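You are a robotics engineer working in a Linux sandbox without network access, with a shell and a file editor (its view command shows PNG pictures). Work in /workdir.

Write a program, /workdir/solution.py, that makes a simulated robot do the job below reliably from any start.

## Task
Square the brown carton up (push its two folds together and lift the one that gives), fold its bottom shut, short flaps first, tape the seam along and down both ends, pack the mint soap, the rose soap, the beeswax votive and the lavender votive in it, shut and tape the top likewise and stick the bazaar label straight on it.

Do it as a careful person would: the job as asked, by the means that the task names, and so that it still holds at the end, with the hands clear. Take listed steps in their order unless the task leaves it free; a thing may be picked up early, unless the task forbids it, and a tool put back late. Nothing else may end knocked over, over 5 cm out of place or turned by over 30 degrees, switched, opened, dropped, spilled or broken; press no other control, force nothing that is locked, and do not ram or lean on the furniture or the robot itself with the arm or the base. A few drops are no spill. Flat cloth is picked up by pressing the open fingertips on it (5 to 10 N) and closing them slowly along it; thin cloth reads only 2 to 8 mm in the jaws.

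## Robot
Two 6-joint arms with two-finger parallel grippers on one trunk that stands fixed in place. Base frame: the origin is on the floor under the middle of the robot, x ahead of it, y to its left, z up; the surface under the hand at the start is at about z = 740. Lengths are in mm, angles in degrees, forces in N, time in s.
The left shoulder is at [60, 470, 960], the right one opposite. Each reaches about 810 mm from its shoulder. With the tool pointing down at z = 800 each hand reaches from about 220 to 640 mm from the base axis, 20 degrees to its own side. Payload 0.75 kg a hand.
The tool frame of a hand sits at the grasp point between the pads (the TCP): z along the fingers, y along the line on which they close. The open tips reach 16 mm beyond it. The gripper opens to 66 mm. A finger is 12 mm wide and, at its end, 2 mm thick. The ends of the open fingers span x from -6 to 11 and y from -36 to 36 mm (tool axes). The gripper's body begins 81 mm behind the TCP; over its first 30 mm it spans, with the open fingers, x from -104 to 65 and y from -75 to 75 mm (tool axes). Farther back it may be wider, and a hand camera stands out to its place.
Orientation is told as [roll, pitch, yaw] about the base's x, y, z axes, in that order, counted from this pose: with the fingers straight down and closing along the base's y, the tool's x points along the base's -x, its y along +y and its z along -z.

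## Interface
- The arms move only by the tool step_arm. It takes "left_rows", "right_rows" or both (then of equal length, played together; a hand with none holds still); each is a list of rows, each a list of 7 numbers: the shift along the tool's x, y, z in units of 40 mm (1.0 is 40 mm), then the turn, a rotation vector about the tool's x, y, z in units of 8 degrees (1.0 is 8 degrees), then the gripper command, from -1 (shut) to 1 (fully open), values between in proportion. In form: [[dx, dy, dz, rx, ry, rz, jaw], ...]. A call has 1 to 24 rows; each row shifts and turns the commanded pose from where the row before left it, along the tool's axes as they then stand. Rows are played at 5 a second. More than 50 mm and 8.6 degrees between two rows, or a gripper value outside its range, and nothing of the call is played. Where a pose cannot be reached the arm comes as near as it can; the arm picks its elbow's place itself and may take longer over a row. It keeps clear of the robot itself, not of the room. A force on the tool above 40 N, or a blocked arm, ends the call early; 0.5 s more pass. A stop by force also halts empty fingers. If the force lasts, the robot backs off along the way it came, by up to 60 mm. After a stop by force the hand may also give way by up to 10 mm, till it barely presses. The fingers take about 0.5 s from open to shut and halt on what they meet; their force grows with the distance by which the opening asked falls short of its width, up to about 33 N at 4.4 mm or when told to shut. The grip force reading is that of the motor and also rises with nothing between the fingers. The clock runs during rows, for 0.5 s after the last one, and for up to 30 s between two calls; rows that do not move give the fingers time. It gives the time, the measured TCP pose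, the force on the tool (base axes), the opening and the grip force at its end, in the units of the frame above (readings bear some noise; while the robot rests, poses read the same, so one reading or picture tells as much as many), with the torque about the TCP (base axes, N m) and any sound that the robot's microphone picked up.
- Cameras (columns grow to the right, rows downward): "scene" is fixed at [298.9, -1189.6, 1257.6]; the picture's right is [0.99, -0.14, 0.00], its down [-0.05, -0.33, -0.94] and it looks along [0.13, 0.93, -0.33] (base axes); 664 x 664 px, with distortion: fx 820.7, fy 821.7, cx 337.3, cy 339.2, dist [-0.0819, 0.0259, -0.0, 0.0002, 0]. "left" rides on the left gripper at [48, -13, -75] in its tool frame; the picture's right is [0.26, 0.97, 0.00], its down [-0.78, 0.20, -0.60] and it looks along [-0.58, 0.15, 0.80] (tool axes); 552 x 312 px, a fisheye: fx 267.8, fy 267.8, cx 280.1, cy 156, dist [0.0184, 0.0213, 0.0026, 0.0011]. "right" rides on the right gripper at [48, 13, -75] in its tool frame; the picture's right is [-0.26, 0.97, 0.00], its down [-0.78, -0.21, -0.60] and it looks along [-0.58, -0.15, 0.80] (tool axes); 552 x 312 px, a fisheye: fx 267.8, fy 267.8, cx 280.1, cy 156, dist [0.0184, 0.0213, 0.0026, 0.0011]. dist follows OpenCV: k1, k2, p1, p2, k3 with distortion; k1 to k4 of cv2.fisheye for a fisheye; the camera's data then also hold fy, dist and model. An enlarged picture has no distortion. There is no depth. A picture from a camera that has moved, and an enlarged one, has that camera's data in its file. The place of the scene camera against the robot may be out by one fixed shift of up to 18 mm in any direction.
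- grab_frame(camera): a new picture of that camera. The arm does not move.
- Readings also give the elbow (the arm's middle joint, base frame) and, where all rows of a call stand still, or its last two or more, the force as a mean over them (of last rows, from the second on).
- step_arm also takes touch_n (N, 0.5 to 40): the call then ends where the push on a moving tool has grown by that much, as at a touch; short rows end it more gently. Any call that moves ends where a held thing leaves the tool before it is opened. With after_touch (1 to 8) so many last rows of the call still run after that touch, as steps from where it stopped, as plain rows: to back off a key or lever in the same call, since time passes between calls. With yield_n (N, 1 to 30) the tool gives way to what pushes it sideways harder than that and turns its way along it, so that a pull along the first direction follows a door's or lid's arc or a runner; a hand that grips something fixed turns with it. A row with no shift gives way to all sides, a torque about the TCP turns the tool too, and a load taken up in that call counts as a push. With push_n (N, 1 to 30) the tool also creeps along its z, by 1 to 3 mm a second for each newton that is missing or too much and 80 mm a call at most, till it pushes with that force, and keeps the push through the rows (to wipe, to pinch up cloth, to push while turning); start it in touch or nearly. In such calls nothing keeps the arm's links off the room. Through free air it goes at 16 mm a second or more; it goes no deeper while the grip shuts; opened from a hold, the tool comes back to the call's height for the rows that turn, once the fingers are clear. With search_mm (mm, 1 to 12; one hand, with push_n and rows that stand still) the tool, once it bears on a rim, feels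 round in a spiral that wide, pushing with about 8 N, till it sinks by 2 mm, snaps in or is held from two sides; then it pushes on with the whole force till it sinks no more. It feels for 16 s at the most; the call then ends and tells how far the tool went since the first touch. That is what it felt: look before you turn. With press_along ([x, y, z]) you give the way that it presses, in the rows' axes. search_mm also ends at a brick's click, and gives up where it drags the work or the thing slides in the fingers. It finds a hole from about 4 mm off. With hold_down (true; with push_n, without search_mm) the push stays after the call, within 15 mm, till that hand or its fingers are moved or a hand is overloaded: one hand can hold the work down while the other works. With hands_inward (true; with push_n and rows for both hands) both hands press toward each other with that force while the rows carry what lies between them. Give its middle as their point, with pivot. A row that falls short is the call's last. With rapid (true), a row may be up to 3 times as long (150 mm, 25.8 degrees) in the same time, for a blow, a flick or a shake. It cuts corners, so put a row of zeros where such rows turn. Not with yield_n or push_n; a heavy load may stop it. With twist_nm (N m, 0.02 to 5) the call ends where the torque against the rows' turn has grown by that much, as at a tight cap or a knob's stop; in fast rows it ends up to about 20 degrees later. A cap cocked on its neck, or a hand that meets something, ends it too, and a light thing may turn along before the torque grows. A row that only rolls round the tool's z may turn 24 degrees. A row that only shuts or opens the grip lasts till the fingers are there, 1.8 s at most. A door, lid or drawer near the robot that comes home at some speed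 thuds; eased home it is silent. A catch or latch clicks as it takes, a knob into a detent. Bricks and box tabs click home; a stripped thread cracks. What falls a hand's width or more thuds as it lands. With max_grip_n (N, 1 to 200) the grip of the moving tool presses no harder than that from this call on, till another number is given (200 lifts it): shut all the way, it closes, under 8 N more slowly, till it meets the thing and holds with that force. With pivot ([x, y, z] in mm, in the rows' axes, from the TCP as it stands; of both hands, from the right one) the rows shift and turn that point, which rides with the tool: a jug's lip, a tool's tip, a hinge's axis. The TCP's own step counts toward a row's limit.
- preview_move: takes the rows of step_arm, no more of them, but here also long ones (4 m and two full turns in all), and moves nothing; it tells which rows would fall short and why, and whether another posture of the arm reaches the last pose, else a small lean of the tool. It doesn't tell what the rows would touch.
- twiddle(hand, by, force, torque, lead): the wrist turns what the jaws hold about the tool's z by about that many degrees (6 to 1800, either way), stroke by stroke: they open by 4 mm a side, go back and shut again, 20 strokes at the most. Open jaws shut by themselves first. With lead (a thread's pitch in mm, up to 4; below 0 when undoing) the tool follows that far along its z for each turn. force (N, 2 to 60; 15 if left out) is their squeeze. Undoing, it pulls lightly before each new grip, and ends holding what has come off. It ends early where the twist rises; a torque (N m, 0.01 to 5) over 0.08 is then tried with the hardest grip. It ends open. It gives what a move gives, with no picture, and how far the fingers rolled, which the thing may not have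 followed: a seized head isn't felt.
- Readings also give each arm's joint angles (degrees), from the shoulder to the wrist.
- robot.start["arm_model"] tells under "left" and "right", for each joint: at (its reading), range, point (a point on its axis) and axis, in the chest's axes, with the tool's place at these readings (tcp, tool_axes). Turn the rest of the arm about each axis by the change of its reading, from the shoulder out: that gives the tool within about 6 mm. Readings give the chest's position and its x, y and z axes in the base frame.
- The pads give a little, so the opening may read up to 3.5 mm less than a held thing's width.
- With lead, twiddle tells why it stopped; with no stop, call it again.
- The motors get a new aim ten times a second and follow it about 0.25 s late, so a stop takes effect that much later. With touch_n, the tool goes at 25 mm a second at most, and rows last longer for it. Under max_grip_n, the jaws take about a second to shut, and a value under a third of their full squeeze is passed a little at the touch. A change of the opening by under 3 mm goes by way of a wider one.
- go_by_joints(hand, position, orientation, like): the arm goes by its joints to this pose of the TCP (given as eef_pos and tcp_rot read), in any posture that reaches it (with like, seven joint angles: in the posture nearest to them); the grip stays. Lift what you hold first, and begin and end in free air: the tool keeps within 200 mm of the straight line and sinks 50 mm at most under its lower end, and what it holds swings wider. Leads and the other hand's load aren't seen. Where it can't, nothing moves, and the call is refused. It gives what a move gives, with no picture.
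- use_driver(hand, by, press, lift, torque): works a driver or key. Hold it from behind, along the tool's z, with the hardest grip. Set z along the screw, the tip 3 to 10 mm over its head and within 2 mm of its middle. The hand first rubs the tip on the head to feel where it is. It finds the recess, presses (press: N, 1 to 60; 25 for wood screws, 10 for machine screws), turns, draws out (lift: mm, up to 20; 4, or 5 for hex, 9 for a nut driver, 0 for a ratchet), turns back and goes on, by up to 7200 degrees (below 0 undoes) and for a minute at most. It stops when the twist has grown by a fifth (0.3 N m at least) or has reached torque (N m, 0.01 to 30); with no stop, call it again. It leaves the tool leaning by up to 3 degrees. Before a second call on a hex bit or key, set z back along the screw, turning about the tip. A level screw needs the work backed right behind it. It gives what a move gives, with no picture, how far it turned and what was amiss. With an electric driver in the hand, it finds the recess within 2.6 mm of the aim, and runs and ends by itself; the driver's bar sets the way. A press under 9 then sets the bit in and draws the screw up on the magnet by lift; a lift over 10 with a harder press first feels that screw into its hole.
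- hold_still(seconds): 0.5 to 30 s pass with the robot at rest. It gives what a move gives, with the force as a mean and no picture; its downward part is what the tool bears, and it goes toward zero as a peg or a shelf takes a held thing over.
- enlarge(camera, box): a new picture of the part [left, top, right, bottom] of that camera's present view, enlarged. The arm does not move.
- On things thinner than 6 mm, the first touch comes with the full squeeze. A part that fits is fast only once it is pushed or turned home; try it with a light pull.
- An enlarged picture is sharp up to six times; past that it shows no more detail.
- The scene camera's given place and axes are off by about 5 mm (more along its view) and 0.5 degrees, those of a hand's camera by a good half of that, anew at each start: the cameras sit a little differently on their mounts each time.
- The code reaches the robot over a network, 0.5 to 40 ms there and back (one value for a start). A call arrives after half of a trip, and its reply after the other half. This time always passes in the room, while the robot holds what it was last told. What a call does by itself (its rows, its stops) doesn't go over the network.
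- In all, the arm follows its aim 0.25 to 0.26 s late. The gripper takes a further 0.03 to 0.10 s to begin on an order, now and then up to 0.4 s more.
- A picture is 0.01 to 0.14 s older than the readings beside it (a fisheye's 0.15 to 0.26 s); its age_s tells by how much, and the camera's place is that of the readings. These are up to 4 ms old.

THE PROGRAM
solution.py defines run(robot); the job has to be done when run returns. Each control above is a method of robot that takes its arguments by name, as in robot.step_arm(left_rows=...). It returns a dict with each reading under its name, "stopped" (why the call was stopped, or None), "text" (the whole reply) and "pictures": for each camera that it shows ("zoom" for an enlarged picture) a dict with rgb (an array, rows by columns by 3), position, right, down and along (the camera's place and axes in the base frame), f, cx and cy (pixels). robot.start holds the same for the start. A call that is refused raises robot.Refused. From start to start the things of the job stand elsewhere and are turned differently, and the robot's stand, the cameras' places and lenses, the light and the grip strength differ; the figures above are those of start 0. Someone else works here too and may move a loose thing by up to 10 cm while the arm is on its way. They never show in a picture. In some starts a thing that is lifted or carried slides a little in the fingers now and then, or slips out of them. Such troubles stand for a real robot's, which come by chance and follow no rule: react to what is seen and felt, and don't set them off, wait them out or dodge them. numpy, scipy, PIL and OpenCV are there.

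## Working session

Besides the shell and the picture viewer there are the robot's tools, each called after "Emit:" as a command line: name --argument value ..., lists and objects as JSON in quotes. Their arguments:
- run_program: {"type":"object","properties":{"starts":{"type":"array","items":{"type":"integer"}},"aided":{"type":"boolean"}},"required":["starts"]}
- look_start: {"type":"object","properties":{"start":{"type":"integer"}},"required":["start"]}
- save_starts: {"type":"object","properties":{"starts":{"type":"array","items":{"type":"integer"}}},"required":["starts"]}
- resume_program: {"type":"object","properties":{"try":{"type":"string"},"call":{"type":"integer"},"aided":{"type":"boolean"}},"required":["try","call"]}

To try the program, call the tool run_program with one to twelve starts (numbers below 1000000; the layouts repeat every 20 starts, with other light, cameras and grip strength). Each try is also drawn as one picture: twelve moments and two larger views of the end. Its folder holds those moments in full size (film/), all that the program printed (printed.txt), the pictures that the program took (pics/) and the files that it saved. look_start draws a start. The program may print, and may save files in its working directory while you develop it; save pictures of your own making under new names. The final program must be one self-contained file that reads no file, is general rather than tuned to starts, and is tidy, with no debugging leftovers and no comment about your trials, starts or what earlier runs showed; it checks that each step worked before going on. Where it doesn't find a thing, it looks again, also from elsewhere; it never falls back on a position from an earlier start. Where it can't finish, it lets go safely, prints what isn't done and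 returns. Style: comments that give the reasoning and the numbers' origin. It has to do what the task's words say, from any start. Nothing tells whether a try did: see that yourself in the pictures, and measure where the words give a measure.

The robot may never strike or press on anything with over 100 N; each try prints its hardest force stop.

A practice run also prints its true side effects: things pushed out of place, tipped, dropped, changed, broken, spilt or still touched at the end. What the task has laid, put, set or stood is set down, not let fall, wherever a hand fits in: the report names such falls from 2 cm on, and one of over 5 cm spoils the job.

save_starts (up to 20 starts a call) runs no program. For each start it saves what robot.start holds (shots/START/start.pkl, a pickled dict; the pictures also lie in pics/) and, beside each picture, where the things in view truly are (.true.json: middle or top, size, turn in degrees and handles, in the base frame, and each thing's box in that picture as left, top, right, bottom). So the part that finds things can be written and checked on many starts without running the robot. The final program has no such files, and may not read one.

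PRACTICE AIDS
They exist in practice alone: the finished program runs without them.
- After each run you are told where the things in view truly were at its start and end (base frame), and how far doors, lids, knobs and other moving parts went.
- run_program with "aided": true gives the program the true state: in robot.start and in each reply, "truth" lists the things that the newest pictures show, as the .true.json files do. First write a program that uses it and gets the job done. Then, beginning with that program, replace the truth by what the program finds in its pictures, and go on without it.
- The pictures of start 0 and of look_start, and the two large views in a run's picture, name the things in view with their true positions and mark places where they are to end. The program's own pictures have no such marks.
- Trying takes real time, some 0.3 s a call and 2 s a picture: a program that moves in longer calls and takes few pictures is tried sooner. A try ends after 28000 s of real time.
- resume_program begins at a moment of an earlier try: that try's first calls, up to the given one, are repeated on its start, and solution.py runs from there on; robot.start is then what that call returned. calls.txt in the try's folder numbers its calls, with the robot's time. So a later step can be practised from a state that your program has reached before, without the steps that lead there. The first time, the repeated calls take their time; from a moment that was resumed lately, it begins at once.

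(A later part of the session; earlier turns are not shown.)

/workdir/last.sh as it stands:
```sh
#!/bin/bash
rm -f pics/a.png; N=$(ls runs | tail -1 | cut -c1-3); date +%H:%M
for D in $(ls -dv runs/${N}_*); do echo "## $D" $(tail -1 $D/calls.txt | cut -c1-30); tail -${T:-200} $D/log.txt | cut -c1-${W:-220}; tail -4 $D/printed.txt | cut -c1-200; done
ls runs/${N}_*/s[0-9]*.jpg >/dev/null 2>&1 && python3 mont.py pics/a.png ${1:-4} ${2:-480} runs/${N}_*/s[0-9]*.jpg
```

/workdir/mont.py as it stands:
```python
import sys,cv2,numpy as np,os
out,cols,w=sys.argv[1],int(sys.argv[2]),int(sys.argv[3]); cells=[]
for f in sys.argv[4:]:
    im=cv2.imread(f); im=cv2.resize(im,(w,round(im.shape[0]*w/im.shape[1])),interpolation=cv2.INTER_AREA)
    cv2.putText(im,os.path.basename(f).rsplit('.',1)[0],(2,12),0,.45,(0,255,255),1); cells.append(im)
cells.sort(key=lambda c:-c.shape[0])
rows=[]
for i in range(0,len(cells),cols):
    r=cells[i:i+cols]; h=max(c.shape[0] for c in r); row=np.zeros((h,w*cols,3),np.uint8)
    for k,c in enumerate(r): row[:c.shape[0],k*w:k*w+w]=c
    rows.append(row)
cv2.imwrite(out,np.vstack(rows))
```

```bash
cd /workdir && W=150 T=28 ./last.sh 5 380 | grep -v ' see \[' ; cat fin/09flaps.py
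```

```text
04:07
## runs/084_start0 251 505.8 s enlarge
  [54] push_open
[88] t=186 square the carton | inside nan -98.0 tilt nan walls [78.8, 78.8, 101.2] bottom [0.0, -0.0, 0.0, 0.0] top [0.0, -0.0, 0.1, 0.0]
  [100] edge_plan left 0 40
   [102] left bend a flap: gap 1 worth -6 az -39 lean 87
  [128] edge_plan left 0 40
  [159] crease_short 0
  [167] carry False
  [181] edge_plan right 2 40
  [200] crease_short 2
[211] t=426 fold the bottom's short flaps | inside nan -40.0 tilt nan walls [87.4, 87.4, 92.6] bottom [92.3, 94.4, -1.4, -0.1] top [0.0, -0.0, 0.4, 1.
  [211] edge_plan left 3 40
[213] trouble in shut and tape the bottom : no way is found to bend a flap
  [230] edge_plan left 3 40
[231] trouble in shut and tape the bottom : no way is found to bend a flap
  [248] edge_plan left 3 40
[249] trouble in shut and tape the bottom : no way is found to bend a flap
[249] TROUBLE shut and tape the bottom no way is found to bend a flap
## runs/084_start2 295 586.2 s enlarge
  [119] edge_plan left 0 40
   [121] left bend a flap: gap -0 worth -7 az -38 lean 87
  [141] edge_plan left 0 40
  [170] crease_short 0
  [176] STOP stopped in row 14 (right hand): the force on the tool passed its limit at 40 N (
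[176] trouble in fold the bottom's short flaps : the right hand was stopped: stopped in row 14 (right hand): the force on the tool passed its limit at
  [196] crease_short 0
  [202] STOP stopped in row 15 (right hand): the held thing left the tool; the commanded pose
  [205] carry False
  [221] edge_plan right 2 40
  [243] crease_short 2
[253] t=497 fold the bottom's short flaps | inside nan -44.0 tilt nan walls [87.4, 87.4, 92.6] bottom [89.7, 93.4, -1.4, -1.4] top [1.2, -0.0, 0.9, 0.
  [253] edge_plan left 3 40
[255] trouble in shut and tape the bottom : no way is found to bend a flap
  [273] edge_plan left 3 40
[275] trouble in shut and tape the bottom : no way is found to bend a flap
  [292] edge_plan left 3 40
[293] trouble in shut and tape the bottom : no way is found to bend a flap
[293] TROUBLE shut and tape the bottom no way is found to bend a flap
## runs/084_start5 329 619.6 s enlarge
   [49] left set the beeswax votive down: gap 29 worth 9 az -105 lean 28
   [63] left reach the left fold: gap 2 worth 1 az -92 lean 32
  [72] push_open
  [106] push_open
[136] t=248 square the carton | inside nan -92.0 tilt nan walls [80.4, 80.4, 99.6] bottom [0.0, -0.1, 0.1, 0.1] top [1.3, -0.1, 0.1, 0.1]
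  [147] edge_plan left 0 40
   [149] left bend a flap: gap -0 worth -7 az -38 lean 87
  [173] edge_plan left 0 40
  [204] crease_short 0
  [214] carry False
  [232] edge_plan right 2 40
  [253] crease_short 2
  [264] carry False
  [280] edge_plan right 2 40
  [303] edge_plan right 2 40
[327] CAP fold the bottom's short flaps edge_plan
## runs/084_start7 589 1173.9 s enlarge
    [386] lay_strip True 
[412] t=830 shut and tape the bottom | inside nan -45.0 tilt nan walls [87.4, 87.4, 92.6] bottom [90.3, 90.2, 90.2, 90.3] top [0.9, 0.0, 1.5, 0.6]
  [414] carry True
  [435] edge_plan right 1 -56
  [448] STOP stopped in row 13 (right hand): the force on the tool passed its limit at 40 N (
  [454] edge_plan right 1 -56
  [470] STOP stopped in row 12 (right hand): the force on the tool passed its limit at 40 N (
  [476] carry False
  [492] edge_plan right 1 -56
  [505] STOP stopped in row 13 (right hand): the force on the tool passed its limit at 40 N (
  [511] edge_plan right 3 -56
  [527] edge_plan right 3 -56
   [527] right bend a flap: gap 8 worth -23 az 30 lean 74
  [547] edge_plan right 3 -56
   [547] right bend a flap: gap 8 worth -24 az 30 lean 74
[566] trouble in spread the top's long flaps : the long flaps do not stay spread
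[588] CAP spread the top's long flaps edge_plan
## runs/084_start9 650 1290.3 s enlarge
  [427] lay_strip
    [443] press_wall 13.0 0
    [476] press_wall -13.0 1
  [478] heard snap
    [479] lay_strip True 
[502] t=987 shut and tape the bottom | inside nan -46.0 tilt nan walls [87.4, 87.4, 92.6] bottom [90.3, 91.2, 90.3, 90.3] top [0.0, -0.0, 1.2, 0.6]
  [504] carry True
  [523] edge_plan right 1 -56
  [538] STOP stopped in row 12 (right hand): the force on the tool passed its limit at 40 N (
  [544] edge_plan right 1 -56
  [561] STOP stopped in row 13 (right hand): the force on the tool passed its limit at 40 N (
  [567] edge_plan right 1 -56
  [583] STOP stopped in row 13 (right hand): the force on the tool passed its limit at 40 N (
  [589] carry False
  [607] edge_plan right 3 -56
[625] trouble in spread the top's long flaps : the long flaps do not stay spread
[649] CAP spread the top's long flaps edge_plan
## runs/084_start12 532 1080.0 s enlarge
  [310] lay_strip
    [330] press_wall 14.25 0
    [363] press_wall -14.25 1
  [365] heard snap
    [366] lay_strip True 
[388] t=779 shut and tape the bottom | inside nan -46.0 tilt nan walls [87.4, 87.4, 92.6] bottom [91.4, 91.8, 90.3, 90.4] top [-0.0, 0.0, 1.4, 0.8]
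  [390] carry True
  [411] edge_plan right 1 -56
  [435] carry False
  [450] edge_plan right 1 -56
  [463] STOP stopped in row 13 (right hand): the force on the tool passed its limit at 40 N (
  [469] edge_plan right 1 -56
  [482] STOP stopped in row 12 (right hand): the force on the tool passed its limit at 40 N (
  [488] edge_plan right 3 -56
[509] trouble in spread the top's long flaps : the long flaps do not stay spread
[531] CAP spread the top's long flaps edge_plan
## runs/084_start14 298 621.7 s enlarge
  [138] edge_plan left 0 40
   [140] left bend a flap: gap 1 worth -8 az -47 lean 88
  [161] crease_short 0
  [171] crease_short 0
  [181] carry False
  [199] edge_plan right 2 40
  [215] edge_plan right 2 40
  [239] crease_short 2
[253] t=510 fold the bottom's short flaps | inside nan -46.0 tilt nan walls [87.4, 87.4, 92.6] bottom [95.4, 96.0, -1.1, -1.3] top [1.1, -0.1, 0.1, 1.
  [253] edge_plan left 3 40
[254] trouble in shut and tape the bottom : no way is found to bend a flap
  [274] edge_plan left 3 40
[275] trouble in shut and tape the bottom : no way is found to bend a flap
  [295] edge_plan left 3 40
[296] trouble in shut and tape the bottom : no way is found to bend a flap
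[296] TROUBLE shut and tape the bottom no way is found to bend a flap
## runs/084_start18 312 594.9 s enlarge
   [96] right set the lavender votive down: gap 26 worth 9 az 45 lean 40
  [110] take rose soap
   [120] left set the rose soap down: gap 23 worth 9 az -105 lean 15
  [146] push_open
[180] t=300 square the carton | inside nan -87.0 tilt nan walls [80.7, 80.7, 99.3] bottom [0.0, -0.0, 0.1, 0.0] top [0.0, -0.0, 0.0, 0.0]
  [189] edge_plan left 0 40
   [191] left bend a flap: gap 1 worth -8 az -47 lean 88
  [212] crease_short 0
  [221] carry False
  [236] edge_plan right 2 40
  [255] crease_short 2
[266] t=485 fold the bottom's short flaps | inside nan -42.0 tilt nan walls [87.4, 87.4, 92.6] bottom [89.1, 92.5, -1.4, -1.4] top [1.2, -0.0, 0.5, 0.
  [266] edge_plan left 3 40
[268] trouble in shut and tape the bottom : no way is found to bend a flap
  [289] edge_plan left 3 40
[290] trouble in shut and tape the bottom : no way is found to bend a flap
  [309] edge_plan left 3 40
[310] trouble in shut and tape the bottom : no way is found to bend a flap
[310] TROUBLE shut and tape the bottom no way is found to bend a flap


# ---------------------------------------------------------------- folding the flaps

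# A fingertip's path as (inward, up) from the crease of a flap that is half over, with a lean that clears the crease.
PRESSING = [(62, 50, 74), (62, 34, 66), (60, 18, 58), (58, 4, 52)]
# Two fingertips press the bent long flaps down along their arcs: (above the seam, opening, force).
SHUTTING = [(100, OPEN, 0), (52, OPEN, 0), (32, OPEN, 6), (18, 52, 13), (6, 42, 20), (2, 40, 26)]
END_LOOKS = ("right", SEAM, 55), ("right", 90, 40), ("right", 40, 30)


def gathering(c, k, along, R, inward):
    """A fingertip's way to push a long flap that leans outward in by so much, and back; that takes under 3 N."""
    outside = 52 * sind(c.folds[k]) / cosd(c.folds[k])
    marks = (outside - 35, 100, 0), (outside - 30, 52, 0), (outside - 4, 52, 0), (inward, 50, 3), (inward, 50, 3), (-25, 55, 0), (-35, 105, 0)
    return [tip_row(c.by_hinge(k, far, up, along), R, SHUT, -c.out(k) * force) for far, up, force in marks]


def pointing(az, direction, roll):
    """Tool axes that are rolled about the level line at az, and then swung to point along direction."""
    axis = np.cross(heading(az), direction)
    return from_rotvec(axis / max(norm(axis), 1e-9) * math.degrees(math.asin(min(1, norm(axis))))) @ aim(az, 90, roll)


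def clamping(hand, swing, centre, yaw, roll, lean, gap=0.0, force=10.0):
    """A shut fingertip on the middle of an end wall, pressing toward the other hand; unless level, it is swung aside."""
    az = yaw + 180 * (hand == "left")
    R = pointing(az, aim(az - swing * (lean < 90), lean)[:, 2], roll)
    return tip_row(centre - heading(az) * (LONG / 2 + BOARD + gap), R, SHUT, heading(az) * force)


class Folder(Opener):
    """Folds the flaps of the standing carton, and shifts it or turns it over."""

    def edge_plan(self, hand, k, last, across=False):
        """A finger's way to lie nearly level on a flap's top edge and drag it to the fold last; an inward one goes on down.

        The hand comes from outside or from across the carton, at a slant if its reach asks for that.
        """
        c, options = self.carton, []
        first, ahead = min(c.folds[k], 40), c.out(k) * (1 if across else -1)
        force = 10 if k % 2 else 7      # what buckles a flap that wide, and half as much again
        slopes = (16, 9, 2) if across or last > 0 else (-4, 0)      # of the finger's lower edge, which helps the drag
        for along, yaw, slope, roll in product((0, -15, 15), range(-60, 61, 10), slopes, (0, 180)):
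            def mark(tip, lean, push=0):
                return tip_row(tip, aim(azimuth(ahead) + yaw, lean, roll), SHUT, -Z * push)

            def on_edge(fold, lift, push=0):
                # The finger's lower edge begins 6 below its tip, and lies level at a lean of 72.
                beyond = np.interp(fold, (first, max(first, 15) + 0.1, 41), (16, 22, 10)) if last > 0 else 18
                tip = (c.on_flap(k, fold, FLAP, along) + turn(Z, yaw) @ ahead * beyond / cosd(yaw)
                       + Z * (6 + beyond * sind(slope) + lift))
                return mark(tip, 72 + slope * cosd(yaw), push)
            way = [on_edge(first, 35), on_edge(first, 9)]
            way += [on_edge(fold, 0, force) for fold in np.linspace(first, last, int(abs(last - first) / 10) + 2)]
            if last > 0:
                aside = along + 10 * np.tan(math.radians(yaw))
                down = [(c.by_hinge(k, inward, up, aside), lean) for inward, up, lean in PRESSING]
                way += [mark(*each, force + more) for each, more in zip(down, (0, 0, 2, 4))]
                way += [way[-1], *(mark(*each) for each in down[-2::-1]), mark(down[0][0] + Z * 55, down[0][1])]
            else:
                way += [way[-1], *(on_edge(last * share, 0) for share in (0.8, 0.55)), on_edge(last * 0.45, 45)]
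            options.append((way, -abs(along) / 10 - abs(yaw) / 5 - abs(slope - slopes[0]) * (2 if first < -8 else 0.5)))
        return self.choose(hand, options, SHUT, (f"carton flap {k}",), 10)

    def bend(self, plan):
        """Bends a flap by its top edge; it springs half way back.

        Pushed from the side, the light carton would slide or shear; pressed from above, the table holds it.
        """
        self.park(*set(SIDE) - {plan and plan.hand})
        way = self.begin(plan, "bend a flap")
        arm = self.arms[plan.hand]
        self.move(arm.hand, way[1])
        self.settle(arm.hand)
        off = arm.at[2] - way[2].p[2] if self.feel(arm.hand, -Z, 18, step=2, lag=2) else 0.0
        # The height that was felt holds for as long as the finger lies on the edge.
        rows = [row._replace(p=row.p + Z * off * (row.R @ Z @ way[0].R @ Z > 0.9999)) for row in way[2:]]
        if self.move(arm.hand, *rows, speed=35, may_stop=True):
            self.move(arm.hand, Row(arm.p + Z * 40), way[-1])
        self.park("left")

    def crease_short(self, k):
        """Squeezes a bent short flap against its own wall. It springs back by 45 %, and so comes to lie level."""
        c, options = self.carton, []
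        az, first, r = azimuth(c.out(k)), c.folds[k], 43
        marks = [(r * sind(first) - 3, 80, OPEN), (r * sind(first) - 3, r * cosd(first) + 12, OPEN)]
        marks += [(r * sind(fold), r * cosd(fold) + 2, OPEN) for fold in np.linspace(first, 110, 5)]
        marks += [(33, -28, 45), (21, -37, 26), (9, -40, 10)]      # the inner fingertip, and the opening
        for roll, side, along in product((90, -90), (0, -10, 10), (0, -12, 12)):
            R = aim(az, 0, roll) @ turn(Y, side)
            options.append(([tip_row(c.by_hinge(k, inward - jaw / 2, up, along), R, jaw) for inward, up, jaw in marks],
                            -abs(side) / 10 - abs(along) / 10))
        way = self.begin(self.choose("right", options, OPEN, (f"carton flap {k}", "carton wall")), "crease a short flap")
        self.move("right", *way[1:], STAY, STAY, speed=70)
        self.move("right", *way[-2:-6:-1], Row(way[0].p + Z * 5), speed=70)

    def fold_short_flaps(self):
        for k in (0, 2):
            for _ in range(6):
                fold = self.carton.folds[k]
                if fold > 84:      # any higher, and the long flaps jam on it
                    break
                if fold < 34:
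                    if k and self.carton.yaw % 360 > SEAM + 6:      # the right wrist could not follow
                        self.centre()
                    self.bend(self.edge_plan("right" if k else "left", k, 40))
                    self.see_carton({k: 45}, {k: 20}, {})
                else:
                    self.crease_short(k)
                    self.see_carton({k: 92}, {k: 68}, {k: 150}, {k: 92, 2 - k: 92}, {})
            if self.carton.folds[k] <= 84:
                raise Trouble("a short flap does not stay down")

    def gather(self):
        """Both hands push the spread long flaps upright against each other."""
        for inward in (16, 26, 34):
            c, pairs = self.carton, []
            if min(c.folds[[1, 3]]) > -9:
                return
            self.park(*SIDE)
            for along in (20, 40):
                options = [(gathering(c, 1, -along, aim(c.yaw - 90 + yaw, lean, roll), inward), -abs(yaw) / 5 - abs(lean - 60) / 2)
                           for yaw, lean, roll in product((0, -15, 15, 30), (52, 60, 68), (0, 180))]
                right = self.choose("right", options, SHUT, ("carton",))
                options = [(gathering(c, 3, along, aim(c.yaw + 90 + yaw, lean, roll), inward), -yaw / 3 - abs(lean - 60) / 2 - along / 10)
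                           for yaw, lean, roll in product(range(25, 70, 10), (52, 60, 68), (0, 180))]
                left = self.choose("left", options, SHUT, ("carton",))
                pairs += [(left, right)] * bool(left and right)
            self.in_step(pairs, "push the long flaps upright")
            self.park("left")
            self.see_carton({1: 5, 3: 5}, {1: 15, 3: -15}, {1: -15, 3: 15})

    def bend_long_flaps(self):
        """Bends both long flaps till they stay so far over that two fingertips can press them down together."""
        self.gather()
        for k, hand in ((3, "left"), (1, "right")):
            for _ in range(3):
                if self.carton.folds[k] < 40:
                    if norm((self.carton.p - self.spot)[:2]) > 55 or abs(wrap(self.carton.yaw - SEAM)) > 20:
                        self.centre()
                    self.bend(self.edge_plan(hand, k, 40))
                    self.see_carton({k: 46}, {k: 20}, {})

    def in_step(self, pairs, what):
        """Plays the best pair of the two hands' plans."""
        plans = max(pairs, key=lambda pair: pair[0].worth + pair[1].worth, default=[None])
        self.together({hand: self.begin(plan, what)[1:] for hand, plan in zip(SIDE, plans)}, speed=35)

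    def shut_long_flaps(self):
        """Shuts both long flaps; the left hand stays to hold them down, with a fingertip on either side of the seam."""
        for _ in range(3):
            self.bend_long_flaps()
            if min(self.carton.folds[[1, 3]]) > 33:
                self.centre()
                c = self.carton
                options = [([tip_row(c.top + c.out(0) * 50 + Z * up, aim(c.yaw + 180 - yaw, lean, roll), jaw, -Z * force)
                             for up, jaw, force in SHUTTING], -abs(yaw - 10) / 3 - abs(lean - 55) / 3 + roll / 90)
                           for yaw, lean, roll in product((0, 10, 20), (45, 55, 65), (0, 180))]
                way = self.begin(self.choose("left", options, OPEN, ("carton",), other=self.other("left")), "shut the long flaps")
                self.move("left", *way[1:], STAY, speed=30)
                if min(self.see_carton({1: 90, 3: 90}, {1: 90, 3: 55}, {1: 55, 3: 90}, looks=END_LOOKS).folds[[1, 3]]) > 78:
                    return
                self.let_up("left")
                self.park("left")
                self.see_carton({1: 46, 3: 46})
        raise Trouble("the long flaps could not be shut")

    def let_up(self, *hands):
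        for hand in hands:
            if self.arms[hand].push.any():
                self.move(hand, Row(push=NIL), Row(self.arms[hand].p + Z * 70), speed=80)

    def clamp_plans(self, ways, what):
        """Both hands' plans, the best pair of those that ways(hand, sense, swing, roll) gives for either sense."""
        # The right wrist cannot point along the seam, and the left one has to keep off the robot's stand.
        swings = {"left": (0, 15, 30), "right": (33,)}
        pairs = [[self.choose(hand, [(ways(hand, sense, swing, roll), -swing / 2)
                                     for swing, roll in product(swings[hand], range(-180, 180, 30))], SHUT, ("carton",), 30)
                  for hand in SIDE] for sense in (1, -1)]
        pairs = [pair for pair in pairs if all(pair)]
        if not pairs:
            raise Trouble(f"no way is found to {what}")
        self.park(*SIDE)
        return {plan.hand: self.begin(plan, what) for plan in max(pairs, key=lambda pair: min(plan.worth for plan in pair))}

    def carry(self, over):
        """Takes the carton between two fingertips and slides it to the spot; with over, turns it over on the way."""
        c = self.carton
        grasp = level(c.p, c.p[2] - 34 if over else c.p[2] + 5)      # by its centre of mass
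        goal = level(self.spot, TABLE_Z + c.top[2] - grasp[2] + 1 if over else grasp[2])

        def way(hand, sense, swing, roll):
            lean, end = 72 if hand == "left" else 60, roll + 180 * sense * SIDE[hand] * over
            marks = [(grasp + Z * 60, c.yaw, roll, lean, 35, 0), (grasp, c.yaw, roll, lean, 25, 0),
                     (grasp, c.yaw, roll, lean, 0, 0), (grasp, c.yaw, roll, lean, 0, 10 if over else 6)]
            if over:      # in the air, the tips point at each other and roll as one
                marks += [(grasp + Z * 50, c.yaw, roll, lean)] + [(vec(415, -170, 945), 95, each, 90) for each in np.linspace(roll, end, 7)]
                marks += [(goal + Z * 50, SEAM, end, lean)]
            marks += [(goal, SEAM, end, lean, 0, 10 if over else 6), (goal, SEAM, end, lean, 0, 0),
                      (goal, SEAM, end, lean, 25, 0), (goal + Z * 80, SEAM, end, lean, 35, 0)]
            return [clamping(hand, swing, *mark) for mark in marks]

        ways = self.clamp_plans(way, "turn the carton over" if over else "shift the carton")
        self.together({hand: each[1:] for hand, each in ways.items()})
        folds = np.roll(c.folds, 4) if over else c.folds
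        self.note_carton(Carton.standing(*goal[:2], SEAM, 180 - c.skew if over else c.skew, *folds))
        self.park("left")
        self.see_carton(*[{}, dict(enumerate(c.folds))][:1 + over])

    def centre(self):
        """Brings the carton back to where the gun reaches both of its ends."""
        for _ in range(4):
            off = self.carton.p - self.spot
            if abs(off[0]) < 16 and abs(off[1]) < 22 and abs(wrap(self.carton.yaw - SEAM)) < 6:
                return
            self.carry(False)
        raise Trouble("the carton could not be brought to its spot")
```

```bash
cd /workdir && cat last.sh; for s in 7 9 12; do echo == $s; cut -c1-170 runs/084_start$s/log.txt | awk 'NR>1' | sed -n '/short flaps |/,$p' | grep -v 'move \|  goes' | head -70; done
```

```text
#!/bin/bash
rm -f pics/a.png; N=$(ls runs | tail -1 | cut -c1-3); date +%H:%M
for D in $(ls -dv runs/${N}_*); do echo "## $D" $(tail -1 $D/calls.txt | cut -c1-30); tail -${T:-200} $D/log.txt | cut -c1-${W:-220}; tail -4 $D/printed.txt | cut -c1-200; done
ls runs/${N}_*/s[0-9]*.jpg >/dev/null 2>&1 && python3 mont.py pics/a.png ${1:-4} ${2:-480} runs/${N}_*/s[0-9]*.jpg
== 7
[220] t=446 fold the bottom's short flaps | inside nan -38.0 tilt nan walls [87.4, 87.4, 92.6] bottom [87.6, 93.7, -1.4, -1.4] top [1.2, -0.0, 0.8, 1.3]
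  [220] carry False
   [236] see [ 400. -196.  134.   87.   88.   -4.   90.   -3.] 0.72 225
  [236] edge_plan left 3 40
   [260] see [ 383. -170.  129.   87.   91.   -4.   90.   47.] 0.72 244
  [260] edge_plan right 1 40
   [279] see [ 363. -171.  128.   87.   90.   51.   90.   47.] 0.81 264
  [279] carry False
   [299] see [ 401. -196.  134.   87.   90.   50.   91.   47.] 0.83 262
   [305] see [ 397. -194.  134.   88.   90.   84.   92.   77.] 0.83 116
   [312] see [ 400. -196.  134.   87.   90.   57.   90.   53.] 0.83 252
   [320] see [ 397. -194.  134.   88.   90.   83.   90.   87.] 0.82 101
  [333] lay_strip
    [349] press_wall 14.25 0
    [383] press_wall -14.25 1
  [385] heard snap
    [386] lay_strip True 
   [410] see [ 397. -197.  133.   88.   90.   83.   90.   82.] 0.59 136
   [412] see [ 397. -198.  133.   88.   90.   82.   84.   82.] 0.72 214
[412] t=830 shut and tape the bottom | inside nan -45.0 tilt nan walls [87.4, 87.4, 92.6] bottom [90.3, 90.2, 90.2, 90.3] top [0.9, 0.0, 1.5, 0.6]
  [414] carry True
   [435] see [ 402. -198.  133.   93.   -0.   -2.   -1.   -1.] 0.74 162
  [435] edge_plan right 1 -56
  [448] STOP stopped in row 13 (right hand): the force on the tool passed its limit at 40 N (
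   [454] see [ 411. -187.  130.   92.   -3.   -4.   -0.   -2.] 0.78 193
  [454] edge_plan right 1 -56
  [470] STOP stopped in row 12 (right hand): the force on the tool passed its limit at 40 N (
   [476] see [ 419. -176.  129.   92.    0.   -4.   -0.   -2.] 0.74 181
  [476] carry False
   [492] see [ 399. -198.  133.   93.   -1.   -3.    1.   -3.] 0.8 172
  [492] edge_plan right 1 -56
  [505] STOP stopped in row 13 (right hand): the force on the tool passed its limit at 40 N (
   [511] see [ 412. -194.  130.   94.   -2.   -3.   -1.   -4.] 0.79 191
  [511] edge_plan right 3 -56
   [527] see [ 411. -192.  130.   92.    0.   -3.    2.  -11.] 0.8 179
  [527] edge_plan right 3 -56
   [527] right bend a flap: gap 8 worth -23 az 30 lean 74
   [547] see [ 415. -188.  130.   92.    1.   -3.    2.  -16.] 0.83 195
  [547] edge_plan right 3 -56
   [547] right bend a flap: gap 8 worth -24 az 30 lean 74
   [566] see [ 401. -202.  130.   92.    0.   -4.    1.  -23.] 0.8 177
[566] trouble in spread the top's long flaps : the long flaps do not stay spread
   [573] see [ 402. -202.  130.   93.   -1.   -4.    0.  -26.] 0.76 225
[588] CAP spread the top's long flaps edge_plan
== 9
[225] t=450 fold the bottom's short flaps | inside nan -39.0 tilt nan walls [87.4, 87.4, 92.6] bottom [87.8, 94.5, -1.4, -1.4] top [0.0, -0.0, 0.9, 0.6]
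  [225] carry False
   [243] see [ 400. -194.  133.   88.   85.   -5.   92.   -2.] 0.76 240
  [243] edge_plan left 3 40
   [269] see [ 392. -163.  130.   88.   89.   -5.   88.   48.] 0.75 265
  [269] edge_plan right 1 40
   [285] see [ 369. -163.  130.   88.   96.   49.   90.   47.] 0.75 243
  [285] carry False
   [303] see [ 401. -193.  133.   88.   87.   47.   93.   47.] 0.8 230
   [311] see [ 397. -192.  133.   87.   82.   86.   93.   85.] 0.83 103
  [325] lay_strip
    [341] press_wall 11.75 0
    [380] press_wall -14.25 1
  [382] heard snap
    [383] lay_strip False 
   [403] see [ 406. -207.  135.   88.   79.   84.   93.   91.] 0.69 169
   [411] see [ 406. -205.  134.   88.   73.   84.   93.   83.] 0.66 98
   [413] see [ 407. -205.  134.   88.   74.   93.   93.   86.] 0.67 191
   [415] see [ 408. -204.  135.   87.   81.   91.   93.   85.] 0.76 213
  [427] lay_strip
    [443] press_wall 13.0 0
    [476] press_wall -13.0 1
  [478] heard snap
    [479] lay_strip True 
   [500] see [ 406. -205.  135.   88.   72.   82.   93.   89.] 0.61 151
   [502] see [ 406. -206.  134.   88.   79.   83.   93.   85.] 0.75 209
[502] t=987 shut and tape the bottom | inside nan -46.0 tilt nan walls [87.4, 87.4, 92.6] bottom [90.3, 91.2, 90.3, 90.3] top [0.0, -0.0, 1.2, 0.6]
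  [504] carry True
   [523] see [ 404. -196.  132.   92.    1.   -3.    1.    1.] 0.85 200
  [523] edge_plan right 1 -56
  [538] STOP stopped in row 12 (right hand): the force on the tool passed its limit at 40 N (
   [544] see [ 408. -188.  134.   93.   -1.   -4.    0.   -1.] 0.88 216
  [544] edge_plan right 1 -56
  [561] STOP stopped in row 13 (right hand): the force on the tool passed its limit at 40 N (
   [567] see [ 414. -181.  135.   92.   -0.   -4.    1.    0.] 0.87 214
  [567] edge_plan right 1 -56
  [583] STOP stopped in row 13 (right hand): the force on the tool passed its limit at 40 N (
   [589] see [ 425. -172.  136.   92.   -1.   -4.    1.   -1.] 0.89 223
  [589] carry False
   [607] see [ 401. -197.  133.   92.    0.   -4.    1.   -1.] 0.87 201
  [607] edge_plan right 3 -56
   [625] see [ 388. -209.  133.   93.   -1.   -4.   -0.  -25.] 0.86 206
[625] trouble in spread the top's long flaps : the long flaps do not stay spread
   [632] see [ 386. -207.  133.   93.    3.   -4.   -0.  -25.] 0.82 219
[649] CAP spread the top's long flaps edge_plan
== 12
[193] t=398 fold the bottom's short flaps | inside nan -42.0 tilt nan walls [87.4, 87.4, 92.6] bottom [91.5, 94.1, -1.4, -1.4] top [0.0, -0.0, 1.0, 0.7]
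  [193] carry False
   [211] see [ 403. -198.  134.   87.   93.   -3.   96.   -4.] 0.76 235
  [211] edge_plan left 3 40
   [236] see [ 390. -168.  128.   88.   91.   -4.   91.   47.] 0.78 268
  [236] edge_plan right 1 40
   [255] see [ 370. -170.  130.   87.   92.   49.   91.   47.] 0.85 267
  [255] carry False
   [272] see [ 400. -200.  134.   87.   92.   51.   92.   47.] 0.82 238
   [280] see [ 397. -199.  134.   88.   92.   57.   92.   89.] 0.88 95
   [287] see [ 400. -200.  134.   87.   93.   59.   90.   53.] 0.83 240
   [295] see [ 396. -198.  133.   88.   93.   84.   90.   80.] 0.85 127
  [310] lay_strip
    [330] press_wall 14.25 0
    [363] press_wall -14.25 1
  [365] heard snap
    [366] lay_strip True 
   [386] see [ 396. -203.  133.   88.   93.   82.   90.   83.] 0.58 141
   [388] see [ 396. -202.  133.   88.   93.   82.   90.   84.] 0.75 216
[388] t=779 shut and tape the bottom | inside nan -46.0 tilt nan walls [87.4, 87.4, 92.6] bottom [91.4, 91.8, 90.3, 90.4] top [-0.0, 0.0, 1.4, 0.8]
  [390] carry True
   [411] see [ 401. -198.  133.   93.   -0.   -2.   -2.   -1.] 0.81 195
  [411] edge_plan right 1 -56
   [433] see [ 428. -169.  123.   92.   -1.   -3.   -0.   -0.] 0.6 140
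   [435] see [ 427. -169.  124.   93.    0.   -3.   -1.   -0.] 0.88 273
  [435] carry False
   [450] see [ 399. -198.  132.   93.   -1.   -2.   -2.   -1.] 0.82 195
  [450] edge_plan right 1 -56
  [463] STOP stopped in row 13 (right hand): the force on the tool passed its limit at 40 N (
   [469] see [ 401. -199.  132.   93.   -1.   -3.   -1.   -1.] 0.83 202
  [469] edge_plan right 1 -56
  [482] STOP stopped in row 12 (right hand): the force on the tool passed its limit at 40 N (
   [488] see [ 409. -191.  132.   93.    1.   -3.   -2.   -1.] 0.85 210
  [488] edge_plan right 3 -56
   [509] see [ 396. -201.  133.   92.   -1.   -2.   -1.  -26.] 0.85 206
[509] trouble in spread the top's long flaps : the long flaps do not stay spread
   [516] see [ 397. -201.  133.   93.   -1.   -2.   -1.  -26.] 0.83 224
[531] CAP spread the top's long flaps edge_plan
```

```bash
cd /workdir && cut -c1-170 runs/084_start5/log.txt | sed -n '/square the carton |/,$p'; cat fin/11pack.py fin/13job.py
```

```text
[136] t=248 square the carton | inside nan -92.0 tilt nan walls [80.4, 80.4, 99.6] bottom [0.0, -0.1, 0.1, 0.1] top [1.3, -0.1, 0.1, 0.1]
   [147] see [ 397. -200.  133.   80.    5.   -0.    1.   -2.] 0.84 223
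  [147] edge_plan left 0 40
   [149] left bend a flap: gap -0 worth -7 az -38 lean 87
   [173] see [ 367. -177.  146.   91.   33.    3.   -1.   -4.] 0.87 284
  [173] edge_plan left 0 40
   [204] see [ 340. -150.  150.   87.   50.    0.   -1.   -4.] 0.85 284
  [204] crease_short 0
   [214] see [ 338. -149.  150.   87.   92.    0.   -1.   -5.] 0.84 266
  [214] carry False
   [232] see [ 400. -196.  133.   87.  102.   -1.   -0.   -4.] 0.88 244
  [232] edge_plan right 2 40
   [253] see [ 416. -234.  140.   92.   93.   -3.   42.   -2.] 0.75 210
  [253] crease_short 2
   [264] see [ 423. -241.  142.   88.   91.   -4.   25.   -1.] 0.8 255
  [264] carry False
   [280] see [ 400. -198.  134.   87.   91.   -5.   21.   -1.] 0.74 218
  [280] edge_plan right 2 40
   [303] see [ 401. -198.  134.   88.   92.   -5.   21.   -1.] 0.74 222
  [303] edge_plan right 2 40
   [327] see [ 401. -197.  135.   88.   91.   -5.   19.   -1.] 0.72 239
[327] CAP fold the bottom's short flaps edge_plan


# ---------------------------------------------------------------- packing

FLOOR = 2 * BOARD      # the carton's floor over the table
FLARE = -18.0          # the gripper's bracket needs the long flaps to lean out by this much
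# Places (along, across) from the carton's middle. They leave a finger's room between the goods,
# and keep them clear of the short flaps as those are creased.
SLOTS = {"mint soap": (35, 30), "rose soap": (-35, -30), "beeswax votive": (-25, 43), "lavender votive": (25, -43)}


class Packer(Taper):
    """Turns the carton upright and fills it."""

    def spread(self):
        """Bends the long flaps outward."""
        for k in (1, 3):
            for _ in range(3):
                if self.carton.folds[k] > FLARE:
                    self.centre()
                    self.bend(self.edge_plan("right", k, -56, across=k == 3))
                    self.see_carton({k: -25}, {k: -10})
        if max(self.carton.folds[[1, 3]]) > FLARE + 6:
            raise Trouble("the long flaps do not stay spread")
        self.centre()

    def packing_plan(self, name, grip):
        """The right hand's way into the carton, pointing across it and a little toward the nearest corner."""
        c, (along, across), options = self.carton, SLOTS[name], []
        spot = c.p + c.out(0) * along + c.out(3) * across
        for yaw in (6, 12, 18, 26) if is_soap(name) else (5, 15, 25, 35):
            place = vec(*spot[:2], c.yaw - 90 * np.sign(across) + yaw * np.sign(along * across) - grip.turn)
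            options.append(([holding(name, place, grip, 180), holding(name, place, grip, FLOOR)], -yaw / 10, place))
        load, self.right.load = self.right.load, NO_LOAD      # the good itself is meant to come close
        plan = self.choose("right", [option[:2] for option in options], 57, ("table",))
        self.right.load = load
        return plan, plan and next(place for way, _, place in options if way is plan.way)

    def over_carton(self, place):
        return self.carton is not None and self.carton.folds[5] > 45 and norm((place - self.carton.p)[:2]) < LONG * 0.7

    def see_packed(self, name, place):
        """Tells whether a good shows in the carton near that place."""
        for toward in (None, self.carton.yaw, self.carton.yaw - 90):
            view = self.look("right") if toward is None else self.look_at("right", level(place, TABLE_Z), 330, toward, 12)
            found = fit(lambda x: seen_parts([view], {**self.places, name: np.r_[x, FLOOR]}, [name], self.carton.boxes()),
                        place, (15, 15, 15), (16, 10, 6, 4, 3))
            if sound(found):
                self.note(name, np.r_[found.x, FLOOR])
                return True
        return False

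    def pack(self, name):
        round_carton = [block(self.carton.p, self.carton.yaw, (LONG + 30, WIDE + 70, 1))]
        for _ in range(7):
            if len(self.places[name]) > 3:      # it stands on the carton's floor
                self.see_carton()
                return
            plan, grip = self.grip_plan("right", name, PACKING_LEANS)
            if plan is None:
                self.clear_away(name, round_carton, True)
            elif self.take(name, plan, grip):
                plan, place = self.packing_plan(name, grip)
                self.put(name, plan)
                self.note(name, place)
                if not self.see_packed(name, place):
                    self.find(name)
        raise Trouble(f"the {name} could not be packed")


# ---------------------------------------------------------------- the job

class Job(Labeller):
    def steps(self):
        """The job's steps in their order. Each begins from what is seen, and so may be begun again."""
        return [("look the table over", self.survey),
                ("square the carton", self.square),
                ("stand it on end", self.stand_up),
                ("fold the bottom's short flaps", self.fold_short_flaps),
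                ("shut and tape the bottom", self.seal),
                ("turn the carton over", self.turn_over),
                ("spread the top's long flaps", self.spread),
                *((f"pack the {name}", lambda name=name: self.pack(name)) for name in SLOTS),
                ("fold the top's short flaps", self.fold_short_flaps),
                ("shut and tape the top", self.seal),
                ("stick the label on", self.stick_label),
                ("draw the hands back", lambda: self.park(*SIDE))]

    def turn_over(self):
        for _ in range(3):
            if self.carton.folds[5] > 45:
                self.taped = False
                return
            self.centre()
            self.carry(True)
        raise Trouble("the carton is not turned over")

    def let_go(self):
        """Lifts the hands off what they touch, sets down what they hold, and draws them back."""
        for hand, arm in reversed(self.arms.items()):      # the gun's tape tears while the left hand still presses
            if not self.parked(hand):
                arm.restart(*arm.neutral())
                self.move(hand, Row(arm.p + Z * np.clip(TABLE_Z + 330 - arm.p[2], 0, 110)), may_stop=True)
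        if self.held:
            self.put_aside()
        elif self.gun_place is not None and "tape gun" not in self.places:
            self.put_gun()
        self.park(*SIDE)

    def look_again(self):
        """Finds the carton and the loose things as a mishap has left them."""
        if self.carton and self.carton.stands:
            self.see_carton({}, {1: 46, 3: 46})
        for name, place in list(self.places.items()):
            if len(place) == 3 and "unknown" not in self.room and not (name in GOODS and self.over_carton(place) and self.see_packed(name, place)):
                self.find(name)

    def attempt(self, step):
        """Does a step, and after a mishap begins it again, twice at the most."""
        for again in (True, True, False):
            try:
                return step()
            except Trouble:
                if not again:
                    raise
                self.let_go()
                self.look_again()


def run(robot):
    job = Job(robot)
    steps = job.steps()
    try:
        while steps:
            job.attempt(steps[0][1])
            steps.pop(0)
    except Trouble as trouble:
        print(f"Stopped, because {trouble}. Not done: {'; '.join(what for what, _ in steps)}.")
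        try:
            job.let_go()
        except Trouble as trouble:
            print(f"The hands stay where they are, because {trouble}.")
    else:
        print("The carton is packed, taped and labelled.")
```

```bash
cd /workdir && grep -n '^44[3-9]\|^45[0-2]' runs/084_start7/calls.txt | cut -c1-260; python3 /tmp/a2.py 084_start7 438 449 402 -198 133 1; ls runs/084_start7/film | head -20; cat /tmp/a2.py
```

```text
443:443 919.7 s step_arm
444:444 920.4 s step_arm
445:445 921.3 s step_arm
446:446 922.0 s step_arm
447:447 922.7 s step_arm
448:448 925.7 s step_arm
449:449 927.4 s step_arm
450:450 927.5 s grab_frame
451:451 932.9 s step_arm
452:452 938.3 s step_arm
438 0 9 l [ 372. -238.  237.] o66 F[-0.  0. -1.] r [ -4.  60. 112.] o0 F[-1. -1.  1.] 
439 0 3 l [ 372. -238.  237.] o66 F[-1.  0.  0.] r [-4. 61. 87.] o0 F[ 1. -1.  4.] 
440 0 1 l [ 372. -238.  237.] o66 F[-0.  0.  0.] r [-4. 60. 85.] o0 F[-0. -0.  5.] 
441 0 1 l [ 372. -238.  237.] o66 F[-1. -1. -1.] r [-5. 60. 83.] o0 F[-0. -1.  6.] 
442 0 1 l [ 372. -238.  237.] o66 F[-1. -0. -0.] r [-5. 59. 81.] o0 F[-1. -2.  5.] 
443 0 1 l [ 372. -238.  237.] o66 F[-1. -0. -0.] r [-5. 60. 80.] o0 F[-0. -0.  6.] 
444 0 1 l [ 372. -238.  237.] o66 F[-1.  0.  0.] r [-6. 60. 77.] o0 F[-1. -1.  5.] 
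445 0 1 l [ 372. -238.  237.] o66 F[-0. -0. -1.] r [-6. 60. 77.] o0 F[ 0. -1.  7.] 
446 0 1 l [ 372. -238.  237.] o66 F[-0.  0.  0.] r [-6. 59. 77.] o0 F[-0.  1.  9.] 
447 0 1 l [ 372. -238.  237.] o66 F[ 0.  0. -0.] r [-5. 61. 77.] o0 F[-3. -4. -6.] 
448 0 24 l [ 372. -238.  237.] o66 F[-0.  0. -1.] r [ -2. 106.  70.] o0 F[-2.  0. -6.] 
449 0 6 l [ 372. -238.  237.] o66 F[-0. -0.  0.] r [ -4.  92. 118.] o0 F[-0.  3. -4.] 
00_0s.png
01_44s.png
02_90s.png
03_144s.png
04_201s.png
05_287s.png
06_402s.png
07_559s.png
08_783s.png
09_882s.png
10_1036s.png
11_1174s.png
import sys; sys.path.insert(0,'/workdir')
from flib import *
run,a,b=sys.argv[1],int(sys.argv[2]),int(sys.argv[3])
c=Carton.standing(*map(float,sys.argv[4:7]),88,*[0]*8) if len(sys.argv)<8 else Carton.standing(*map(float,sys.argv[4:7]),88,*[90]*8)
for n,name,k,r,o in trace(run,a,b):
    print(n,len(k.get('left_rows',[])),len(k.get('right_rows',[])),*[f"{h[0]} {((o[h][0]-c.top)@c.R).round()} o{r[h+'_opening']:.0f} F{(vec(*r[h+'_wrist_force'])@c.R).round()}" for h in SIDE],r.get('heard') or '')
```

```bash
cd /workdir && grep -n 'STOP' runs/084_start7/log.txt | cut -c1-600; sed -n 1,60p flib.py | head -80; cat dev.py | head -90
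```

```text
43:  [448] STOP stopped in row 13 (right hand): the force on the tool passed its limit at 40 N (
46:  [470] STOP stopped in row 12 (right hand): the force on the tool passed its limit at 40 N (
51:  [505] STOP stopped in row 13 (right hand): the force on the tool passed its limit at 40 N (
import json,glob,pickle,sys,time,os
for f in sorted(glob.glob('/workdir/fin/*.py')): exec(compile(open(f).read(),f,'exec'))
np.set_printoptions(suppress=True,linewidth=200,precision=1)
def truth(s):
    T={}
    for f in glob.glob(f'/workdir/shots/{s}/pics/*.true.json'):
        d=json.load(open(f))
        for t in (d if isinstance(d,list) else d['things']): T[t['name']]=t
    return T
def draw(view,groups,k=1.0,pitch=4):
    im=cv2.resize(view.rgb[...,::-1],None,fx=k,fy=k,interpolation=cv2.INTER_CUBIC).copy()
    for boxes in groups:
        i,l,n=map(np.concatenate,zip(outline(view,boxes,(),False,pitch),outline(view,boxes,(),True,pitch)))
        if len(i):
            for p in view.pixels(placed(boxes,i,l)): cv2.circle(im,tuple(int(a) for a in ((p+.5)*k-.5)*8),6,(255,0,0),-1,cv2.LINE_AA,3)
    return im
def grid(ims,cols):
    ims=list(ims); ims+=[0*ims[0]]*(-len(ims)%cols); cv2.imwrite('/workdir/pics/a.png',np.vstack([np.hstack(ims[i:i+cols]) for i in range(0,len(ims),cols)]))
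def records(run,name='rec.pkl'):
    f=open(sorted(glob.glob(f'/workdir/runs/{run}') or glob.glob(f'/workdir/runs/{run}*'))[-1]+'/'+name,'rb')
    while True:
        try: yield pickle.load(f)
        except EOFError: return
def load_views(run,errors=None):
    out=[]
    for d in records(run,'views.pkl'):
        h=d['hand']; rd,op,er=d['arms'][h]
        E={k:Errors.of(a[2]) if errors is None else errors[k] for k,a in d['arms'].items()}
        v=View(d['pic'],h,*rd).corrected(E[h])
        for k,(r,o,_) in d['arms'].items():
            pts,rad=arm_balls(k,r[2]+E[k].joints,hand_balls(k,o)); v.hide(pts[0],rad)
        v.info=d; out.append(v)
    return out
def true_places(T):
    P={}
    if 'brown carton back wall' in T:
        az=T['brown carton inside']['yaw']; P['flat carton']=vec(*(np.array(T['brown carton back wall']['centre'])-heading(az)*75)[:2],az)
    for n,m,d in [(g,g,0) for g in GOODS]+[('tape gun','red tape gun',0),('label','bazaar label',90)]:
        if m in T: P[n]=vec(*T[m]['centre'][:2],T[m]['yaw']+d)
    return P
def cal(s):
    pl,E=pickle.load(open(f'/tmp/cal{s}.pkl','rb')); return pl,{h:Errors.of(E[h]) for h in E}
def trace(run,a,b):
    """(n, name, kwargs, reply, {hand:(tip,axes)}) with the calibrated errors"""
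    E=None
    for d in records(run,'views.pkl'): E={k:Errors.of(x[2]) for k,x in d['arms'].items()}
    for n,name,k,r in records(run):
        if a<=n<=b and 'left_eef_pos' in r:
            out={}
            for h in SIDE:
                arm=Arm(h,r); arm.correct(E[h]); out[h]=(arm.tip,arm.axes)
            yield n,name,k,r,out

def versus(c,info,end):
    """errors of a fitted standing carton against the fresh truth: per flap (hinge error, angle error)"""
    out=[]
    for n in ('left','right','front','back'):
        m=f'brown carton {n} {end} flap'
        if m in info['truth']:
            t=info['truth'][m]; k=min(range(4),key=lambda k:norm(c.hinge(k)-t['pivot'])); out.append((k,c.hinge(k)-t['pivot'],round(t['now']),round(c.folds[k]-t['now'])))


import pickle, base64, time, zlib
np.set_printoptions(suppress=True, linewidth=200, precision=1)
LOG = open('log.txt', 'w'); REC = open('rec.pkl', 'wb'); VIEWS = open('views.pkl', 'wb')
def log(*a): print(*a, file=LOG, flush=True)
Base = [c for c in list(globals().values()) if isinstance(c, type) and issubclass(c, Body)][-1]
class Dev(Base):
    def __init__(s, robot):
        s.n = 0; s.truth = {}; s.fresh = set(); s.stage = ''; s.t = 0
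        for t in robot.start.get('truth') or []: s.truth[t['name']] = t
        super().__init__(robot)
    def call(s, name, **k):
        s.n += 1
        r = super().call(name, **k); s.t = r.get('t', s.t)
        pickle.dump((s.n, name, k, {a: x for a, x in r.items() if a not in ('pictures', 'arm_model', 'text')}), REC); REC.flush()
        if r.get('pictures'): s.fresh = set(t['name'] for t in r.get('truth') or [])
        for t in r.get('truth') or []: s.truth[t['name']] = t
        if set((r.get('heard') or 'rip').split(', ')) - {'rip'}: log(f'  [{s.n}] heard', r['heard'])
        if r.get('stopped'): log(f'  [{s.n}] STOP', r['stopped'][:80])
        if name == 'grab_frame' and k['camera'] != 'scene':
            h = k['camera']
            pickle.dump(dict(n=s.n, stage=s.stage, hand=h, pic=r['pictures'][h], truth=copy.deepcopy(s.truth), fresh=s.fresh,
                             arms={a.hand: (a.reading, a.opening, np.concatenate(a.errors)) for a in s.arms.values()}), VIEWS); VIEWS.flush()
        return r
    def fit_carton(s, *a):
        f = super().fit_carton(*a); log(f'   [{s.n}] see', f.x.round()[:8], round(f.share, 2), f.count); return f
    def begin(s, plan, what):
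        if plan and (plan.gap < 3 or plan.worth < -16 or what.startswith('set')):
            z = plan.way[0].R[:, 2]; log(f'   [{s.n}] {plan.hand} {what}: gap {plan.gap:.0f} worth {plan.worth:.0f} az {azimuth(z):.0f} lean {np.degrees(np.arccos(-z[2])):.0f}')
        return super().begin(plan, what)
    def save(s, tag):
        """checkpoint for resume"""
        d = {k: v for k, v in s.__dict__.items() if k not in ('robot', 'arms', 'left', 'right', 'room', 'views')}
        plain = lambda v: ('Carton', v.__dict__) if isinstance(v, Carton) else ('Box', tuple(v)) if isinstance(v, Box) else ('Errors', tuple(v)) if isinstance(v, Errors) else ('Row', tuple(v)) if isinstance(v, Row) else ('', v)
        state = ({k: plain(v) for k, v in d.items()}, {n: [plain(x) for x in bs] for n, bs in s.room.items()}, {h: {k: plain(v) for k, v in a.__dict__.items()} for h, a in s.arms.items()})
        open(f'ck_{s.n}_{tag}.txt', 'w').write(base64.b64encode(zlib.compress(pickle.dumps(state))).decode())
    def load(s, text):
        def full(kind, v):
            if kind == 'Carton': c = Carton.__new__(Carton); c.__dict__.update(v); return c
            return globals()[kind](*v) if kind else v
        d, room, arms = pickle.loads(zlib.decompress(base64.b64decode(text)))
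        s.__dict__.update({k: full(*v) for k, v in d.items()}); s.room.clear(); s.room.update({n: [full(*x) for x in bs] for n, bs in room.items()})
        for h, a in s.arms.items(): a.__dict__.update({k: full(*v) for k, v in arms[h].items()}); a.read(s.robot.start)
    def snap(s, name, centre, half=230):
        if not hasattr(s, 'scene'): s.scene = {k: v for k, v in s.call('grab_frame', camera='scene')['pictures']['scene'].items() if k != 'rgb'}
        c = s.scene; d = centre - vec(*c['position']); d = vec(d @ c['right'], d @ c['down'], d @ c['along']); px = d[:2] / d[2] * c['f'] + vec(c['cx'], c['cy'])
        r = min(c['f'] * half / norm(d), 331); px = np.clip(px, r, 663 - r)
        im = s.call('enlarge', camera='scene', box=[int(a) for a in (*(px - r), *(px + r))])['pictures']['zoom']['rgb']
        cv2.imwrite(f's{s.n:03d}_{name}.jpg', np.asarray(im)[..., ::-1])
    def tell(s, tag=''):
        T = s.truth; g = lambda n, k='now': T.get('brown carton ' + n, {}).get(k, np.nan)
        log(f'[{s.n}] t={s.t:.0f} {tag} | inside', np.array(g('inside', 'centre')), g('inside', 'yaw'), 'tilt', g('inside', 'tilt'), 'walls', [g(n + ' wall') for n in ('left', 'right', 'back')],
            'bottom', [g(n + ' bottom flap') for n in ('left', 'right', 'front', 'back')], 'top', [g(n + ' top flap') for n in ('left', 'right', 'front', 'back')])
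def guarded(f):
    def run(robot):
        b = Dev(robot)
        if STATE: b.load(STATE)
        try: f(b)
        except Trouble as e: log(f'[{b.n}] TROUBLE', b.stage, e); b.snap('trouble', vec(420, -200, 820), 380)
        except KeyboardInterrupt as e: log(f'[{b.n}] CAP',b.stage,e); b.snap('cap', vec(420, -200, 820), 300)
        except Exception: import traceback; log(traceback.format_exc()[-900:])
    return run
def guninfo(b, tag=''):
    t = b.truth['red tape gun']; a = b.right; p, R = b.gun; f = getattr(b, 'gun_fit', None)
    log(f'[{b.n}] gun', tag, 'fresh', 'red tape gun' in b.fresh, 'true in tool', a.axes.T @ (vec(*t['centre']) - a.at), 'fit', p, f and (f.x, round(f.share, 2), f.count), 'o', a.opening)
    log('     ', {k: v for k, v in t.items() if k not in ('name', 'box')})
def traced(name,fmt):
    f=getattr(Dev,name)
    def g(s,*a,**k):
        h=len(s.heard); r=f(s,*a,**k); log(f'    [{s.n}]',name,fmt(s,a,r),s.heard[h:].count('rip') if name!='lay_strip' else ''); return r
    setattr(Dev,name,g)
def unfolded(b,v):
    c=b.carton; s,u=np.meshgrid(np.arange(-200,200,.5),np.arange(-60,60,.5))
    P=c.top+np.clip(s,-113.4,113.4)[...,None]*c.R[:,0]+u[...,None]*c.R[:,1]-Z*np.maximum(np.abs(s)-113.4,0)[...,None]
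    px=v.pixels(P).astype(np.float32); im=cv2.remap(v.rgb[...,::-1],px[...,0],px[...,1],cv2.INTER_CUBIC)
    for x in range(-180,201,20): cv2.putText(im,str(x),((x+200)*2-10,10),0,.3,(0,0,0))
    return im
```

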